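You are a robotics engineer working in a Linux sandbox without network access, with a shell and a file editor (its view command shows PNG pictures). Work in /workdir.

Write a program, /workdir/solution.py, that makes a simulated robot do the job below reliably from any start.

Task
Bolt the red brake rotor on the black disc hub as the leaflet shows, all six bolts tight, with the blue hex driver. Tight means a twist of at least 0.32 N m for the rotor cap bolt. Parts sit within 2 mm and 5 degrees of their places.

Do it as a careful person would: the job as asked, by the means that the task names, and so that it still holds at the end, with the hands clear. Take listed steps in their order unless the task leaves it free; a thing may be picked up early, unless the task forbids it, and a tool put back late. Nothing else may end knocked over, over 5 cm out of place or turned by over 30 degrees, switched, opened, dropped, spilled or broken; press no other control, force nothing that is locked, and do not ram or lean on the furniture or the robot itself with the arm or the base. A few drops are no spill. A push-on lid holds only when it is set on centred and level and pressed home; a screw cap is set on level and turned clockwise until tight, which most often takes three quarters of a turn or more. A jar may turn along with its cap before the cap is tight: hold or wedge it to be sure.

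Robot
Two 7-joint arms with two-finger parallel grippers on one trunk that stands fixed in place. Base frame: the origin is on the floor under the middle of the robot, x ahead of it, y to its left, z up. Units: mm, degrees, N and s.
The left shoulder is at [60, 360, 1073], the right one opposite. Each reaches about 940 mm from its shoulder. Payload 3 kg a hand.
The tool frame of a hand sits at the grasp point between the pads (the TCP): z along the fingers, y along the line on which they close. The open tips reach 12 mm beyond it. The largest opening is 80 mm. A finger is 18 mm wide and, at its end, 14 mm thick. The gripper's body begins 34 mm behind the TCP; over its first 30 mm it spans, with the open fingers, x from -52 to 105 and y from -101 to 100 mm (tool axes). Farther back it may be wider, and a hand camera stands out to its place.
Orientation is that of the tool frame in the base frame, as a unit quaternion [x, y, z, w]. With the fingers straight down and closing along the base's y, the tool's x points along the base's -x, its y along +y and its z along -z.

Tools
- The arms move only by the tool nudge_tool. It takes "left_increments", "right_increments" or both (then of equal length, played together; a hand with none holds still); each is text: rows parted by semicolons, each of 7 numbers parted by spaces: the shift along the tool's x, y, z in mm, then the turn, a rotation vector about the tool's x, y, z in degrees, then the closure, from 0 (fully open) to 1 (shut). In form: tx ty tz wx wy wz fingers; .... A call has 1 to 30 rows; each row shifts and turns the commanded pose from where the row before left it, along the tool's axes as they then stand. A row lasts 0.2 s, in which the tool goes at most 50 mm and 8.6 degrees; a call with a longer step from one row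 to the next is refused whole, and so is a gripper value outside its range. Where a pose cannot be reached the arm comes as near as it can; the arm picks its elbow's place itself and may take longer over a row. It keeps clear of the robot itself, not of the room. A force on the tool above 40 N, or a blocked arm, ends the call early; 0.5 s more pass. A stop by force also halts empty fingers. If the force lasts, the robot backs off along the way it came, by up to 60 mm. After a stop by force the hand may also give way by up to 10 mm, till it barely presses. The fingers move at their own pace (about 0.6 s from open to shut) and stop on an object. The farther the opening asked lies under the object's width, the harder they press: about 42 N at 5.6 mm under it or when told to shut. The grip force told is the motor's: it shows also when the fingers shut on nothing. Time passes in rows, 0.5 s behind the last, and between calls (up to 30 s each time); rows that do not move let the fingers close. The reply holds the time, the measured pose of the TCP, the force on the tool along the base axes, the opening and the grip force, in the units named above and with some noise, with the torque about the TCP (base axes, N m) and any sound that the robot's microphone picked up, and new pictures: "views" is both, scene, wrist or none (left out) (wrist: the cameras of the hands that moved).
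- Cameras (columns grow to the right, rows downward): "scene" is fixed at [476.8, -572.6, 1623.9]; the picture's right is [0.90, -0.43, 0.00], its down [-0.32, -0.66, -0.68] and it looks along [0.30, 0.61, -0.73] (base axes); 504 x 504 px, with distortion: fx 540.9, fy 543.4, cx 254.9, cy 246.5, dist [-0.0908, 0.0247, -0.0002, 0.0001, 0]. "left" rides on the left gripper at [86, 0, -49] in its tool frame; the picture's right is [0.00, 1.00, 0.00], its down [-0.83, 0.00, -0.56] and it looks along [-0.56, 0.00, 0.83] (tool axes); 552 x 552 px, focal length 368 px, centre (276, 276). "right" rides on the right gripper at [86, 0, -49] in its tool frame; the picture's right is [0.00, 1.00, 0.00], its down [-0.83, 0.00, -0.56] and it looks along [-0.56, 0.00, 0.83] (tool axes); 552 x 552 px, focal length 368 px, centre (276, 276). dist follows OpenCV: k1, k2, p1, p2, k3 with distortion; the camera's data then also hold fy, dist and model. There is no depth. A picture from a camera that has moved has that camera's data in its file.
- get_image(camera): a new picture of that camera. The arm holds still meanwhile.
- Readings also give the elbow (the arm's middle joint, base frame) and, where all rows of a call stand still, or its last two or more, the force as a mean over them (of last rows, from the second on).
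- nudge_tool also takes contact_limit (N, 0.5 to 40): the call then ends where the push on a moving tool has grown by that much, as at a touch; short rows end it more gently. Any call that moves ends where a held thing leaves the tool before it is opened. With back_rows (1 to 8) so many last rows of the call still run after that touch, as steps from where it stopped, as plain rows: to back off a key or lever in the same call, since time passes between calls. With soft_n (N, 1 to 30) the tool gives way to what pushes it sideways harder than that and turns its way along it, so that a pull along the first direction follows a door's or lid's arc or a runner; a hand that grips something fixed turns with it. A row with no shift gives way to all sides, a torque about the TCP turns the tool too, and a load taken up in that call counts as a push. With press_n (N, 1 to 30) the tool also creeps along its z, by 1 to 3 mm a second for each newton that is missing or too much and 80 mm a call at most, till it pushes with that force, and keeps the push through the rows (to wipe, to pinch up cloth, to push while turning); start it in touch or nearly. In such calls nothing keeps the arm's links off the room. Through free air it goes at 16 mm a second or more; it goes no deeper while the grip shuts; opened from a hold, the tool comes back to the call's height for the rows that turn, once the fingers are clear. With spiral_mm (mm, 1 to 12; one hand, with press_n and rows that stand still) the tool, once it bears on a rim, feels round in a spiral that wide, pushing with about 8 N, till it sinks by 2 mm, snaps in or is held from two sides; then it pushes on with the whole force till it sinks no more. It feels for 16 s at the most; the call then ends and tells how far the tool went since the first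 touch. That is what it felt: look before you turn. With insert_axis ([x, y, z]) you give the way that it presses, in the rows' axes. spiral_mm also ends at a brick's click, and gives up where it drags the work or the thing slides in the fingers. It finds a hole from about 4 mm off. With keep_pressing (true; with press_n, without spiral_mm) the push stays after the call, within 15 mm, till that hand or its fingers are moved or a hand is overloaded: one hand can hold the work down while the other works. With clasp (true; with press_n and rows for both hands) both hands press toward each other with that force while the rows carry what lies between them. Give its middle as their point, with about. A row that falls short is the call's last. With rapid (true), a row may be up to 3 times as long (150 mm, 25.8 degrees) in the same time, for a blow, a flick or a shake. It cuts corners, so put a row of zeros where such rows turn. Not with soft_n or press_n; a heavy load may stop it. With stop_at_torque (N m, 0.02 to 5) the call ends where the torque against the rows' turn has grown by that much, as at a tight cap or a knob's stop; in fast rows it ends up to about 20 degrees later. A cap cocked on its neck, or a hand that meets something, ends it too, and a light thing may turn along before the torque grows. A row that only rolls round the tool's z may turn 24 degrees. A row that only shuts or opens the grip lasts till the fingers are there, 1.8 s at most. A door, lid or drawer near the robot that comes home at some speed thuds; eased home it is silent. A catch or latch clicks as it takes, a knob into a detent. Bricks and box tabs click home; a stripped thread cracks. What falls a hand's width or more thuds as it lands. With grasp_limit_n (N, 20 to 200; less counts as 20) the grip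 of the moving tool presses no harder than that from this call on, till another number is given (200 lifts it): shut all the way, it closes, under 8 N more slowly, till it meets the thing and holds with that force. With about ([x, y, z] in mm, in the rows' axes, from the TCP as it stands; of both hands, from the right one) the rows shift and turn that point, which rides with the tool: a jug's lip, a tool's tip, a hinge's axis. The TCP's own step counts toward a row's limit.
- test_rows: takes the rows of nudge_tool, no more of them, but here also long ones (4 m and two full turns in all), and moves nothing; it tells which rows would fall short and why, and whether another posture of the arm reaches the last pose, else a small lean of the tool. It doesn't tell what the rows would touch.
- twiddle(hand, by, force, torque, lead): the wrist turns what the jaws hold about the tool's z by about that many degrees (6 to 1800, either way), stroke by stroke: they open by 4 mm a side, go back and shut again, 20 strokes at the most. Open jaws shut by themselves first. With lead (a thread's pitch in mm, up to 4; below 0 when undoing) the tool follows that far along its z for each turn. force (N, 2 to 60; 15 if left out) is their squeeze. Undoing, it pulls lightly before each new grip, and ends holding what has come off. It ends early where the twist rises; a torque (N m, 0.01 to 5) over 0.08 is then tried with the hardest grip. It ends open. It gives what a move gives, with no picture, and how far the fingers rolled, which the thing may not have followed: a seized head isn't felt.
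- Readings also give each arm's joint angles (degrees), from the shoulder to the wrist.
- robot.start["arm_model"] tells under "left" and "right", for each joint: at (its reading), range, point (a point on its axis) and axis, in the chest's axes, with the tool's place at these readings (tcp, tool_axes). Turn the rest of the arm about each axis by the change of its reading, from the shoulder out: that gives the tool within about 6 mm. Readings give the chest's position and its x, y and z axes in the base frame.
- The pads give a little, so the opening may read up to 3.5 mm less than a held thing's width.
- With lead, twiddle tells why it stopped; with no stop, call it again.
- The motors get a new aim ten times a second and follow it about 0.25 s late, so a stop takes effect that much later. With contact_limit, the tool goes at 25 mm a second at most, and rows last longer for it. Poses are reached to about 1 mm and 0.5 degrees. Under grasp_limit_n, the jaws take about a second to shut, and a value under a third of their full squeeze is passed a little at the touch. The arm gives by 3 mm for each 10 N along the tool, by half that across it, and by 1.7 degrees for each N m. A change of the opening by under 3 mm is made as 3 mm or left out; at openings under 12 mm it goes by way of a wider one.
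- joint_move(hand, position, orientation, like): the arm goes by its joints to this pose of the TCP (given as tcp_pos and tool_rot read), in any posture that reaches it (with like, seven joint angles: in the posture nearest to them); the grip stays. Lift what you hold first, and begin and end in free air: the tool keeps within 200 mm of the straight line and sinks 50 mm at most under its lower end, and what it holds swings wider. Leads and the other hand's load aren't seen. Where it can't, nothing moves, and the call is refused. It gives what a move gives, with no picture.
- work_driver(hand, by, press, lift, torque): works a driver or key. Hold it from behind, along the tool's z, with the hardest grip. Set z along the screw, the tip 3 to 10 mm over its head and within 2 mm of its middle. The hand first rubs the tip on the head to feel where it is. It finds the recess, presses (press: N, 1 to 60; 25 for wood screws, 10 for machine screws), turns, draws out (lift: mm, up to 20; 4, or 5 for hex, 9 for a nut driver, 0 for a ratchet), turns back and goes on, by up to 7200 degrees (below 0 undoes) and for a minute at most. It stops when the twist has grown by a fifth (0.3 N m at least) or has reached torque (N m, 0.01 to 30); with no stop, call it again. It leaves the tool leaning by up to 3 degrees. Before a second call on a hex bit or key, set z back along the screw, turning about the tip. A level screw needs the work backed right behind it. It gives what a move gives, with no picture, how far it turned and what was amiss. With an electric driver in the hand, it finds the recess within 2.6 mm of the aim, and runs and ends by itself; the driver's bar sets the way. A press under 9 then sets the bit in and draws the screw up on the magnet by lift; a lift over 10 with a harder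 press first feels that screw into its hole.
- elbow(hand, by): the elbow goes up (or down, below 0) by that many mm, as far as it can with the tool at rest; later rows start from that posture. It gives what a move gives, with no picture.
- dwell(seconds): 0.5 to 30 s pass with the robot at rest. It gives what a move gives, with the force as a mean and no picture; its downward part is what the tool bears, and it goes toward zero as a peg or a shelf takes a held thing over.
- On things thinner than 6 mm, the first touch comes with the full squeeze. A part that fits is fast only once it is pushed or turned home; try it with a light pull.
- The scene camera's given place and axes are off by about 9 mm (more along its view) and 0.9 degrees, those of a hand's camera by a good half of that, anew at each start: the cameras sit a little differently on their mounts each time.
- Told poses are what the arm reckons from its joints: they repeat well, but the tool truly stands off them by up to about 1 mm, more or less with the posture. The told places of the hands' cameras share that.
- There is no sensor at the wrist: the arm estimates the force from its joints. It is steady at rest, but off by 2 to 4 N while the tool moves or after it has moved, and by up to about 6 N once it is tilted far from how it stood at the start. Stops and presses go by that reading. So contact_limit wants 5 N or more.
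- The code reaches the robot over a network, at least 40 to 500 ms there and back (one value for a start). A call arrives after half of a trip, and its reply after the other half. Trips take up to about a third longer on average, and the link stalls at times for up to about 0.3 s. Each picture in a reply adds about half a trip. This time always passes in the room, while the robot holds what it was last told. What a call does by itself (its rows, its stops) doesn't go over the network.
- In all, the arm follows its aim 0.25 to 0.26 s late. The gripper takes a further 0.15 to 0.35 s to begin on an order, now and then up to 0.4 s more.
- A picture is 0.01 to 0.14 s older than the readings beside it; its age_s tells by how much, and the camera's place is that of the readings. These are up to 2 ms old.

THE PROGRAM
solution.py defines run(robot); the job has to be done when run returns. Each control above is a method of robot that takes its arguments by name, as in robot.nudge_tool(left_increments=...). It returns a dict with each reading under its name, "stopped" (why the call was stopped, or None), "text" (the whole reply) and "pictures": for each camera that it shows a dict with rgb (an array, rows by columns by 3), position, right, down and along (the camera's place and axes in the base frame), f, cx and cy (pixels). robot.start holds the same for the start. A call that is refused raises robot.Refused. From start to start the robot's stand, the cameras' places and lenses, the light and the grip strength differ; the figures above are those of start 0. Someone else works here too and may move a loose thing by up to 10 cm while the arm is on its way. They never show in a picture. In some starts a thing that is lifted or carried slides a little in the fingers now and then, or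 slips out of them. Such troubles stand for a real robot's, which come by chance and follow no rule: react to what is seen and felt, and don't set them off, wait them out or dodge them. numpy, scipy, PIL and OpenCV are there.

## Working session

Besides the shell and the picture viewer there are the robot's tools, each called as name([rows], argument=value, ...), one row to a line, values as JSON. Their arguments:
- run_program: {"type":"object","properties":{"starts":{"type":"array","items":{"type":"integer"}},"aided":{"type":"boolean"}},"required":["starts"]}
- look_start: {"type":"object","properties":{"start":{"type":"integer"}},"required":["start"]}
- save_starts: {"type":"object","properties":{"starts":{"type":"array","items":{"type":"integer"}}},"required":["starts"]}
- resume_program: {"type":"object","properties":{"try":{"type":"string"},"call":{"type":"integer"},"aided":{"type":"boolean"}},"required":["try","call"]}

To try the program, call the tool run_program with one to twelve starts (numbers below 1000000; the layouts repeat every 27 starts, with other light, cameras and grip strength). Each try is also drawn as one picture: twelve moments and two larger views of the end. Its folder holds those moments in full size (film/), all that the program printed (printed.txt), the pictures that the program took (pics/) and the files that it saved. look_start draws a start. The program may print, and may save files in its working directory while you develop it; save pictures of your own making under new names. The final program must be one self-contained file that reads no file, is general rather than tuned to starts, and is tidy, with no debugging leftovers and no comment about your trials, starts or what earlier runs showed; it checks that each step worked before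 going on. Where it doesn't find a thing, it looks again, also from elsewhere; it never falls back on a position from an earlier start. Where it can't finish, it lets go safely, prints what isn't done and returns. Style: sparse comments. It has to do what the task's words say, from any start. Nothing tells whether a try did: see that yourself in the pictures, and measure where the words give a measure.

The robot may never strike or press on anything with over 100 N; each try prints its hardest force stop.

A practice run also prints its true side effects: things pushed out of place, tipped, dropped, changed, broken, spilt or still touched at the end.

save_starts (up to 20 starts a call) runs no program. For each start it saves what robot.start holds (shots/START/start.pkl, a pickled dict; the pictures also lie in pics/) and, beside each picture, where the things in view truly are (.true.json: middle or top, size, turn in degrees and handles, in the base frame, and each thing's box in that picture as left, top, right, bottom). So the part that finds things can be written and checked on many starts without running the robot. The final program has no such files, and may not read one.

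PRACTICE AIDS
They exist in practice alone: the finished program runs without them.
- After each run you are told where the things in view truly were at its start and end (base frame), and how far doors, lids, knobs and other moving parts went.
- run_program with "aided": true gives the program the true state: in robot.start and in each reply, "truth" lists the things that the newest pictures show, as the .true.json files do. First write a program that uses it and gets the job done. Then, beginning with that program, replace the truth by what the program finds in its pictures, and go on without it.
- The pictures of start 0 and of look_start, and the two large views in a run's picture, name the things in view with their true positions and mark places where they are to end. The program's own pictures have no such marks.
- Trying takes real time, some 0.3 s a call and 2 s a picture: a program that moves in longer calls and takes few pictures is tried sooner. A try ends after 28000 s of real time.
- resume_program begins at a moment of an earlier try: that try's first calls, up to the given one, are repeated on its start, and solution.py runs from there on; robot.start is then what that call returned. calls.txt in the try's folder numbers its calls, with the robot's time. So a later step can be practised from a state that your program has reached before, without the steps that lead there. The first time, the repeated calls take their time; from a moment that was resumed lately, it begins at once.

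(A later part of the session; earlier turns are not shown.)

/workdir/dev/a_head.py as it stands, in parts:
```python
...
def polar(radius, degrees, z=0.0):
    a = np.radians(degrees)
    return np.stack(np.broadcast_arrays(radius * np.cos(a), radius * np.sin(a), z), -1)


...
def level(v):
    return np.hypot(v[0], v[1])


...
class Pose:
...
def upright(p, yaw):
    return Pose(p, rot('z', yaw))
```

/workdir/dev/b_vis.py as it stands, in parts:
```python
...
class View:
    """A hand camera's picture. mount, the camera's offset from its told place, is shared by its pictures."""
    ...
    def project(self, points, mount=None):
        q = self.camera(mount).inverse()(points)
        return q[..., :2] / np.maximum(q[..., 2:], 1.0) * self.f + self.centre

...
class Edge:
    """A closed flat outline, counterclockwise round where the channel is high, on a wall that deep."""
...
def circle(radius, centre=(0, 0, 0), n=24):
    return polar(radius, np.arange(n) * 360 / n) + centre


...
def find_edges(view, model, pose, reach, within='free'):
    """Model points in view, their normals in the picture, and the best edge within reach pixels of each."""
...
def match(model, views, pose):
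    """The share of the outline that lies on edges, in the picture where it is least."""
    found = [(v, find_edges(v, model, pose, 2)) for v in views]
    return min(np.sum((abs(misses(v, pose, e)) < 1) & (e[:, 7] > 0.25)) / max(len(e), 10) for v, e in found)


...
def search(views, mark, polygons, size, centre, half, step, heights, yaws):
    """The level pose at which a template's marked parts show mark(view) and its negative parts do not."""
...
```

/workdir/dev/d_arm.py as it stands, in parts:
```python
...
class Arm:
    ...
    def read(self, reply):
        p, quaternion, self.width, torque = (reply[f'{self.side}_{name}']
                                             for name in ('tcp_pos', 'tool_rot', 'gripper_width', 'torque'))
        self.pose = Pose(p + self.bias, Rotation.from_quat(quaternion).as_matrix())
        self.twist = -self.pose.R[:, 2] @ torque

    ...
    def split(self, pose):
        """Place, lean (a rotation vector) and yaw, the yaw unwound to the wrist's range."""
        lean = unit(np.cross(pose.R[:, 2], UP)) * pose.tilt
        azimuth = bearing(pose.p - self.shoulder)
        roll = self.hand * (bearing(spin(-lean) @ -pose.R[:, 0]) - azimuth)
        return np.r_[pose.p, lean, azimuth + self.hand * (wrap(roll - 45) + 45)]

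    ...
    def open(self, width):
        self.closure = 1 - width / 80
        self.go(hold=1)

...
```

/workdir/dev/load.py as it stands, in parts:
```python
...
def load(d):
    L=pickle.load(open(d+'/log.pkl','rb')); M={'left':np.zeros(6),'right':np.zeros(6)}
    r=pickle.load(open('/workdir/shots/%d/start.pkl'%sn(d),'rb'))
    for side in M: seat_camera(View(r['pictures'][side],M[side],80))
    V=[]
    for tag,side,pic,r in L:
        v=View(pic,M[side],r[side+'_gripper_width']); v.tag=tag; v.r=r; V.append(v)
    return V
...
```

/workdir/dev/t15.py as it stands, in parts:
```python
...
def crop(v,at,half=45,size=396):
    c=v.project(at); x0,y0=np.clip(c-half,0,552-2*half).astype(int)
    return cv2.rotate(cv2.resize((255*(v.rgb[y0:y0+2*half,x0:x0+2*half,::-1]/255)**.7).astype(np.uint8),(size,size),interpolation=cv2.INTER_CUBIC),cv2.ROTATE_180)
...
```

```bash
cd /workdir && for s in 2 5 4; do echo == $s; sed -n '/===== survey/,/===== hub/p' runs/018_start$s/trace.txt | cut -c1-260; done; sed -n '/===== bolt1/,/===== bolt2/p' runs/018_start0/trace.txt | cut -c1-230 | head -60
```

```text
== 2
  29   43.7 ===== survey
  29   43.7 place [673.49  61.81 928.77]
  30   47.1     r go 12 <399.32 -398.58 1149.94 y179.89 t0.36> e [-0.68  1.42 -0.06] f [2.70 -0.70 0.10] tw 0.08 w 79.90 g 0.00  
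  31   50.6     l go 14 <714.89 18.19 1018.48 y-176.44 t8.15> e [ 0.59 -0.33  0.22] f [-0.50 0.10 -1.40] tw -0.04 w 79.90 g 0.00  
  32   50.6     look 14 e [ 0.27  0.36 -0.19] [ 0.03 -0.14  0.29] bias [-0.07 -0.46 -0.23]
  33   53.5     l go 10 <724.63 38.34 1018.37 y123.18 t7.90> e [ 0.35 -0.04  0.11] f [-0.10 0.70 -0.20] tw 0.11 w 79.90 g 0.00  
  34   53.5     look 15 e [ 0.57 -0.38  0.15] [-0.01  0.17 -0.03] bias [ 0.04 -0.63 -0.21]
  34   53.5 hub <735.51 20.29 930.12 y-29.84 t0.00> 0.98 0.68
  35   54.6     l go 1 <724.74 38.17 1018.49 y123.29 t7.91> e [-0.11  0.17  0.08] f [0.00 0.70 -0.20] tw 0.11 w 79.90 g 0.10  
  36   56.7     l go 7 <735.04 20.67 961.39 y153.29 t0.11> e [-0.47  0.39 -0.44] f [-0.50 1.40 0.50] tw 0.01 w 79.90 g 0.00  
  37   56.7     look 16 e [-0.28  0.1  -0.2 ] [ 0.03 -0.11  0.  ] bias [ 0.14 -0.77 -0.09]
  37   56.7 over hub <735.16 20.19 930.12 y-29.83 t0.00> 0.93
  38   59.4     l go 9 <735.24 20.03 916.51 y153.29 t0.16> e [ 0.07 -0.16 -0.32] f [-1.20 0.30 0.80] tw -0.03 w 79.90 g 0.00  
  39   61.1     l go 1 <735.14 20.13 916.61 y153.18 t0.11> e [-0.03 -0.06 -0.22] f [-0.80 -1.90 0.70] tw -0.05 w 57.50 g 39.60  
  40   62.0     l go 1 <735.14 20.13 916.61 y153.18 t0.11> e [-0.03 -0.06 -0.22] f [-0.80 -2.00 0.60] tw -0.03 w 57.50 g 40.10  
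  41   64.6     l go 10 <734.34 21.33 917.61 y153.29 t0.46> e [-0.83  1.14 -9.22] f [1.70 -2.10 -13.90] tw -0.01 w 57.50 g 39.80  
  42   67.4     l go 7 <735.64 20.83 931.01 y153.18 t0.00> e [0.47 0.64 0.18] f [-0.20 0.40 -20.50] tw -0.01 w 57.50 g 40.10  
  43   69.7     l go 8 <735.64 20.83 930.91 y153.18 t0.00> e [0.47 0.64 0.08] f [-0.40 0.20 -20.30] tw -0.02 w 57.50 g 39.70  
  44   71.0     l go 7 <737.24 19.63 937.01 y153.65 t0.16> e [0. 0. 0.] f [3.00 -2.00 -14.40] tw -0.03 w 47.90 g 37.70 stopped in row 3 (left hand): the held thing left the tool; the commanded pose is now the measured o 
== 5
  29   50.9 ===== survey
  29   50.9 place [670.66  66.09 929.45]
  30   54.9     r go 13 <399.68 -400.72 1149.07 y-179.89 t0.49> e [-0.32 -0.72 -0.93] f [-1.30 2.10 0.20] tw 0.10 w 80.00 g 0.10  
  31   58.7     l go 15 <762.55 19.05 1019.06 y-174.95 t8.16> e [ 0.03 -0.13  0.13] f [0.80 -1.10 -2.40] tw -0.19 w 80.00 g 0.10  
  32   58.7     look 14 e [-0.11  0.05 -0.04] [ 0.09 -0.15  0.11] bias [ 0.58 -0.36 -0.32]
  33   62.0     l go 10 <771.78 40.04 1018.88 y124.71 t8.15> e [-0.16  0.73 -0.06] f [0.60 -0.80 -2.70] tw -0.17 w 80.00 g 0.10  
  34   62.0     look 15 e [0.28 0.02 0.06] [-0.08 -0.04 -0.12] bias [ 0.8  -0.71 -0.27]
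  34   62.0 hub <785.56 19.00 929.87 y-29.95 t0.00> 0.96 0.64
  35   63.5     l go 1 <772.00 39.69 1019.03 y124.82 t8.16> e [-0.22  0.35  0.04] f [0.60 -0.90 -2.70] tw -0.17 w 80.00 g 0.10  
  36   65.8     l go 7 <783.80 20.29 960.83 y155.04 t2.47> e [ 0.02  0.45 -0.69] f [-0.10 -2.20 -1.60] tw -0.18 w 80.00 g 0.00  
  37   65.8     look 16 e [ 0.02  0.64 -0.41] [-0.05  0.01  0.2 ] bias [ 0.8  -0.62 -0.13]
  37   65.8 over hub <785.10 19.16 929.87 y-29.80 t0.00> 0.80
  38   69.0     l go 9 <784.40 18.38 916.47 y155.04 t2.47> e [-0.7  -0.78 -0.1 ] f [-1.30 -3.10 -1.80] tw -0.16 w 80.00 g 0.10  
  39   70.9     l go 1 <785.10 19.08 916.37 y154.57 t2.47> e [ 0.   -0.08 -0.2 ] f [-1.50 -0.20 -1.30] tw -0.16 w 57.80 g 39.90  
  40   71.9     l go 1 <785.10 19.08 916.37 y154.57 t2.47> e [ 0.   -0.08 -0.2 ] f [-1.20 -0.20 -1.30] tw -0.17 w 57.80 g 39.60  
  41   74.7     l go 10 <785.10 18.18 919.07 y154.57 t2.34> e [ 0.   -0.98 -7.5 ] f [-0.80 -1.30 -22.30] tw -0.22 w 57.80 g 40.30  
  42   77.7     l go 7 <785.40 18.58 930.17 y154.57 t2.36> e [ 0.3  -0.58 -0.4 ] f [-0.90 -1.50 -20.00] tw -0.16 w 57.80 g 39.90  
  43   80.1     l go 8 <785.50 18.48 930.07 y154.57 t2.36> e [ 0.4  -0.68 -0.5 ] f [-0.70 -1.60 -20.10] tw -0.15 w 57.80 g 40.20  
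  44   82.3     l go 7 <784.90 18.08 925.87 y154.57 t2.36> e [-0.2  -1.08 -0.7 ] f [-1.60 -1.90 -18.80] tw -0.08 w 57.80 g 40.30  
  45   88.3     l go 27 <677.70 63.38 929.07 y154.21 t2.81> e [0. 0. 0.] f [-0.80 1.40 -19.80] tw -0.11 w 57.80 g 40.10 stopped in row 26 (left hand): the force on the tool changed by as much as was asked; the commanded  
  46   91.6     l go 12 <672.70 63.58 922.57 y154.46 t3.09> e [ 2.04 -2.51  6.42] f [5.90 -4.70 -8.10] tw -0.30 w 57.60 g 39.60  
  47   94.6     l go 1 <671.90 63.48 921.07 y154.82 t2.61> e [ 1.24 -2.61  4.92] f [0.60 -1.00 -1.20] tw -0.16 w 79.60 g 0.00  
  48   96.2     l go 4 <669.20 66.18 959.67 y154.82 t2.61> e [ 0.31 -0.74 -1.44] f [-0.40 -0.30 -1.40] tw -0.17 w 79.60 g 0.00  
  48   96.2 ===== hub
== 4
  29   51.7 ===== survey
  29   51.7 place [712.15   0.21 929.19]
  30   53.4     r go 1 <814.42 -48.81 1017.27 y-126.81 t9.98> e [ 0.07 -0.23 -0.11] f [-2.20 1.40 1.50] tw 0.02 w 80.00 g 0.10  
  31   55.8     r go 8 <826.02 -33.81 958.97 y-156.75 t13.97> e [ 0.89  0.25 -0.58] f [-1.10 -1.80 0.60] tw 0.03 w 80.00 g 0.00  
  32   55.8     look 14 e [ 0.7  -0.09 -0.2 ] [0.1  0.11 0.1 ] bias [0.83 0.02 0.16]
  32   55.8 over hub <835.14 -30.01 929.19 y-30.09 t0.00> 0.78
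  33   58.9     r go 9 <834.93 -30.18 916.46 y-156.75 t13.97> e [-0.21 -0.16  0.57] f [-0.80 -1.40 1.80] tw 0.19 w 80.00 g 0.10  
  34   60.8     r go 1 <834.83 -30.28 916.46 y-156.75 t13.97> e [-0.31 -0.26  0.57] f [-1.00 -1.50 1.90] tw 0.19 w 57.80 g 32.90  
  35   61.9     r go 1 <834.83 -30.28 916.46 y-156.75 t13.97> e [-0.31 -0.26  0.57] f [-0.70 -1.50 1.70] tw 0.17 w 57.80 g 32.70  
  36   64.8     r go 10 <834.73 -30.28 916.56 y-156.65 t13.63> e [-0.41 -0.26 -9.33] f [1.70 0.00 -13.30] tw 0.20 w 57.80 g 33.30  
  37   67.8     r go 7 <834.93 -30.28 929.16 y-156.76 t13.86> e [-0.21 -0.26 -0.73] f [-0.50 -0.90 -18.80] tw -0.10 w 57.80 g 33.20  
  38   70.3     r go 8 <834.93 -30.28 929.26 y-156.76 t13.86> e [-0.21 -0.26 -0.63] f [-0.50 -0.80 -18.70] tw -0.11 w 57.80 g 33.00  
  39   72.5     r go 7 <834.73 -30.88 925.56 y-156.76 t13.86> e [-0.41 -0.86 -0.33] f [-1.30 -0.60 -15.70] tw 0.04 w 57.80 g 32.90  
  40   79.7     r go 28 <711.83 -1.18 923.76 y-156.76 t13.86> e [-0.32 -1.39 -2.13] f [-0.20 -1.40 -17.20] tw -0.02 w 57.80 g 33.10  
  41   82.3     r go 9 <712.33 -1.08 917.76 y-156.75 t13.97> e [ 0.18 -1.29  1.87] f [0.10 -2.90 -7.60] tw 0.25 w 57.80 g 33.50  
  42   85.3     r go 1 <711.63 -1.18 917.06 y-156.64 t13.86> e [-0.52 -1.39  1.17] f [-1.00 -0.10 1.40] tw 0.13 w 79.80 g 0.10  
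  43   87.0     r go 4 <701.73 -5.18 957.26 y-157.09 t14.03> e [-0.41 -1.12 -2.29] f [-1.80 -0.60 0.40] tw -0.02 w 79.80 g 0.00  
  44   90.5     r go 13 <399.73 -400.48 1147.66 y-179.77 t0.57> e [-0.27 -0.48 -2.34] f [-1.10 1.00 0.80] tw -0.09 w 79.80 g 0.00  
  44   90.5 ===== hub
 127  221.5 ===== bolt1
 127  221.5 plan 0 -3.50 38.65
 128  222.9     r go 1 <686.00 89.39 972.97 y27.18 t0.47> e [ 0.01 -0.27  0.05] f [-0.60 0.10 -0.60] tw -0.12 w 13.70 g 0.10  
 129  229.6     r go 30 <686.80 -105.71 978.37 y157.99 t0.11> e [ 0.52  0.25 -0.36] f [0.30 0.40 -0.60] tw 0.02 w 13.70 g 0.10  
 130  231.6     r go 6 <687.40 -112.71 855.37 y150.34 t0.16> e [ 1.11 -0.01 -0.77] f [-1.50 0.10 0.00] tw 0.04 w 13.70 g 0.00  
 131  231.6     look 36 e [ 0.95 -0.12 -0.56] [-0.13  0.01  0.32] bias [-0.38 -0.67  0.28]
 131  231.6 rack <688.72 -99.06 827.34 y-0.00 t0.00> 0.73 [-1.56  0.59  0.  ] [-0.95 -0.8   5.  ] 0.75
 132  233.3     r go 3 <684.62 -111.67 844.38 y149.87 t0.11> e [-0.11  0.44  1.24] f [1.00 -1.70 3.30] tw -0.02 w 13.70 g 0.20  
 133  234.9     r go 10 <684.62 -111.57 844.48 y149.87 t0.11> e [0. 0. 0.] f [0.70 -2.00 2.30] tw -0.03 w 13.70 g 0.10 stopped in row 4 (right hand): the force on the tool changed by as much as was asked; the commanded  
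```

```bash
cd /workdir && cat dev/load.py && cat > dev/off.py <<'EOF'
import glob, pickle, sys, re
exec(''.join(open(f'/workdir/dev/{n}.py').read() for n in ('a_head', 'b_vis', 'c_parts', 'd_arm', 'e_job')))
np.set_printoptions(suppress=True, precision=2, linewidth=220)
Pose.__repr__ = lambda s: '<%.2f %.2f %.2f y%.2f t%.2f>' % (*s.p, s.yaw, s.tilt)
def looks(pattern, where=None):
    for f in sorted(glob.glob(f'/workdir/runs/{pattern}/v*.pkl')):
        d = pickle.load(open(f, 'rb'))
        if where is None or d['where'] == where:
            v = View(d['picture'], d['mount'], d['width']); v.file, v.truth, v.side = f, d['truth'], d['side']
            yield v
def after(v, word):
    n = int(v.file[-7:-4]); lines = open(v.file[:-8] + 'trace.txt').read().split('\n')
    i = next(k for k, l in enumerate(lines) if f' look {n} ' in l)
    for l in lines[i + 1:]:
        if ' look ' in l: return
        if l[12:].startswith(word): return l[12:]
def pose_of(text):
    x, y, z, yaw = map(float, re.search(r'<(\S+) (\S+) (\S+) y(\S+) ', text).groups())
    return upright(vec(x, y, z), yaw)
def draw(v, parts, scale=3, crop=None):
    im = cv2.resize(v.rgb.astype(np.uint8), None, fx=scale, fy=scale, interpolation=cv2.INTER_CUBIC)
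    for model, pose in parts:
        e = find_edges(v, model, pose, 2)
        for uv in v.project(pose(e[:, :3])):
            cv2.circle(im, tuple(np.round((uv + .5) * scale - .5).astype(int)), 1, (0, 255, 0), -1)
    if crop is not None:
        c = (v.project(crop[0]) * scale).astype(int); h = crop[1] * scale
        im = cv2.copyMakeBorder(im, h, h, h, h, cv2.BORDER_CONSTANT)[max(c[1], 0):max(c[1], 0) + 2 * h, max(c[0], 0):max(c[0], 0) + 2 * h]
    return im
def sheet(ims, cols=4, name='/workdir/v/a.png'):
    h, w = max(i.shape[0] for i in ims), max(i.shape[1] for i in ims)
    out = np.zeros((h * -(-len(ims) // cols), w * cols, 3), np.uint8)
    for k, i in enumerate(ims):
        out[k // cols * h:k // cols * h + i.shape[0], k % cols * w:k % cols * w + i.shape[1]] = i
    cv2.imwrite(name, out[..., ::-1])
EOF
cat > dev/t20.py <<'EOF'
exec(open('/workdir/dev/off.py').read())
ims = []
V = []
for v in looks('01[78]_*', 'take_bolt'):
    rack = pose_of(after(v, 'rack'))
    slot = min(SLOTS, key=lambda s: level(rack(s) - v.tool.p))
    V.append((v, Pose(rack(slot) + UP * 5)))
W = []
for v in looks('01[78]_*', 'start_bolt'):
    if after(v, 'stands'):
        rotor = pose_of(after(v, 'rotor'))
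        W.append((v, Pose(min((rotor(polar(22, a, 10)) for a in HOLES), key=lambda p: level(p - v.tool(vec(-3.5, 0, 30)))))))
for wall in (0, 1, 2, 3, 4):
    for name, S in (('rack', V), ('hole', W)):
        M = [Edge(circle(4.0, vec(z=-0.1)), 'steel', wall=wall, step=1.2)]
        r = []
        for v, p in S:
            f = fit(M, [v], p, (0, 1), (4, 2))
            r.append([*((f.p - p.p) @ v.tool.R)[:2], match(M, [v], f)])
        print(wall, name, len(r), np.mean(r, 0), np.std(r, 0), np.min(r, 0)[2])
sheet([draw(v, [(HEAD, p)], 4, (p.p, 36)) for v, p in V[::2][:8] + W[::2][:8]], 4)
EOF
python3 dev/t20.py
```

```text
import pickle,glob,time,sys
for f in ('a_head','b_vis','c_parts'): exec(open('/workdir/dev/%s.py'%f).read())
np.set_printoptions(suppress=True, precision=2, linewidth=200)
LAY={0:(740,70),1:(640,20),2:(690,20),3:(690,-30),4:(790,-30),5:(740,20)}
import json
def layout(s):
    for f in glob.glob('/workdir/shots/%d/pics/*.true.json'%(s%27)):
        for t in json.load(open(f))['things']:
            if t['name']=='red brake rotor': return vec(t['centre'][0]-20,t['centre'][1]-170)
NOM=Pose([86,0,-48.9],Rotation.from_matrix([[0,-.8271,-.5621],[1,0,0],[0,-.5621,.8271]]).as_matrix())
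def load(d):
    L=pickle.load(open(d+'/log.pkl','rb')); M={'left':np.zeros(6),'right':np.zeros(6)}
    r=pickle.load(open('/workdir/shots/%d/start.pkl'%sn(d),'rb'))
    for side in M: seat_camera(View(r['pictures'][side],M[side],80))
    V=[]
    for tag,side,pic,r in L:
        v=View(pic,M[side],r[side+'_gripper_width']); v.tag=tag; v.r=r; V.append(v)
    return V
def draw(v,model,pose,sc=2,half=140,at=None,reach=2.5):
    c=v.project(pose.p if at is None else at); x0,y0=np.clip(c-half,0,552-2*half).astype(int)
    im=cv2.resize((255*(v.rgb[y0:y0+2*half,x0:x0+2*half,::-1]/255)**.7).astype(np.uint8),None,fx=sc,fy=sc,interpolation=cv2.INTER_CUBIC)
    e=find_edges(v,model,pose,reach); uv=v.project(pose(e[:,:3])); miss=np.sum((uv-e[:,5:7])*e[:,3:5],1)
    for p,q,m,w in zip(uv,e[:,5:7],miss,e[:,7]):
        a=((p-[x0,y0]+.5)*sc-.5); b=((q-[x0,y0]+.5)*sc-.5)
        col=(0,255,0) if abs(m)<1 and w>.25 else (255,0,255)
        cv2.circle(im,tuple(np.round(a*16).astype(int).tolist()),16,col,-1,cv2.LINE_AA,4)
        if w>.25: cv2.line(im,tuple(np.round(a*16).astype(int).tolist()),tuple(np.round(b*16).astype(int).tolist()),(0,255,255),1,cv2.LINE_AA,4)
    return cv2.rotate(im,cv2.ROTATE_180)
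def sheet(ims,cols,name='a'):
    ims=list(ims)
    while len(ims)%cols: ims.append(np.zeros_like(ims[0]))
    cv2.imwrite('/workdir/v/%s.png'%name,np.vstack([np.hstack(ims[i:i+cols]) for i in range(0,len(ims),cols)]))
RUNS=sorted(glob.glob('/workdir/runs/015_*'))
def sn(d): return int(d.split('start')[-1])
def tune(build,x0,data,steps,reach=3,iters=3,show=True):
    """data: list of (view,pose); tunes the model's dimensions by silhouette distance"""
    x=np.array(x0,float)
    for it in range(iters):
        A=[];b=[]
        for v,p in data:
            cam=p.inverse()@v.camera()
            for k,piece in enumerate(build(x)):
                e=find_edges(v,[piece],p,reach); e=e[e[:,7]>.4]
                if not len(e): continue
                uv=v.project(p(e[:,:3])); miss=np.sum((uv-e[:,5:7])*e[:,3:5],1)
                def sup(xx):
                    pc=build(xx)[k]; P,N=pc.samples(cam); u=v.project(p(P)); n=unit((N@cam.R)[:,:2])
                    j=np.argmin(np.linalg.norm(u[None]-uv[:,None],axis=2)+30*(1-e[:,3:5]@n.T),1)
                    return np.sum((u[j]-uv)*n[j],1)
                Jc=np.stack([(sup(x+np.eye(len(x))[i]*steps[i])-sup(x-np.eye(len(x))[i]*steps[i]))/2/steps[i] for i in range(len(x))],1)
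                A.append(Jc); b.append(miss)
        A=np.vstack(A); b=np.concatenate(b)
        d=least_squares(lambda d:np.r_[A@d+b,d*.3],np.zeros(len(x)),loss='cauchy',f_scale=.6).x
        x+=d
        if show: print(x,'%.2f'%np.median(abs(A@d+b)),len(b))
    return x
0 rack 12 [ 0.65 -0.27  0.92] [0.2  0.35 0.08] 0.75
0 hole 9 [0.64 0.07 0.98] [0.18 0.19 0.05] 0.85
1 rack 12 [-0.24 -0.26  0.58] [0.2  0.35 0.07] 0.5
1 hole 9 [0.09 0.06 0.76] [0.36 0.17 0.08] 0.65
2 rack 12 [-0.33 -0.27  0.51] [1.06 0.34 0.04] 0.4
2 hole 9 [0.44 0.06 0.54] [0.2  0.15 0.06] 0.4
3 rack 12 [ 0.32 -0.17  0.51] [0.76 0.24 0.12] 0.15
3 hole 9 [0.48 0.07 0.54] [0.2  0.16 0.04] 0.45
4 rack 12 [ 0.9  -0.24  0.63] [0.36 0.35 0.07] 0.45
4 hole 9 [0.56 0.09 0.58] [0.21 0.21 0.03] 0.55
```

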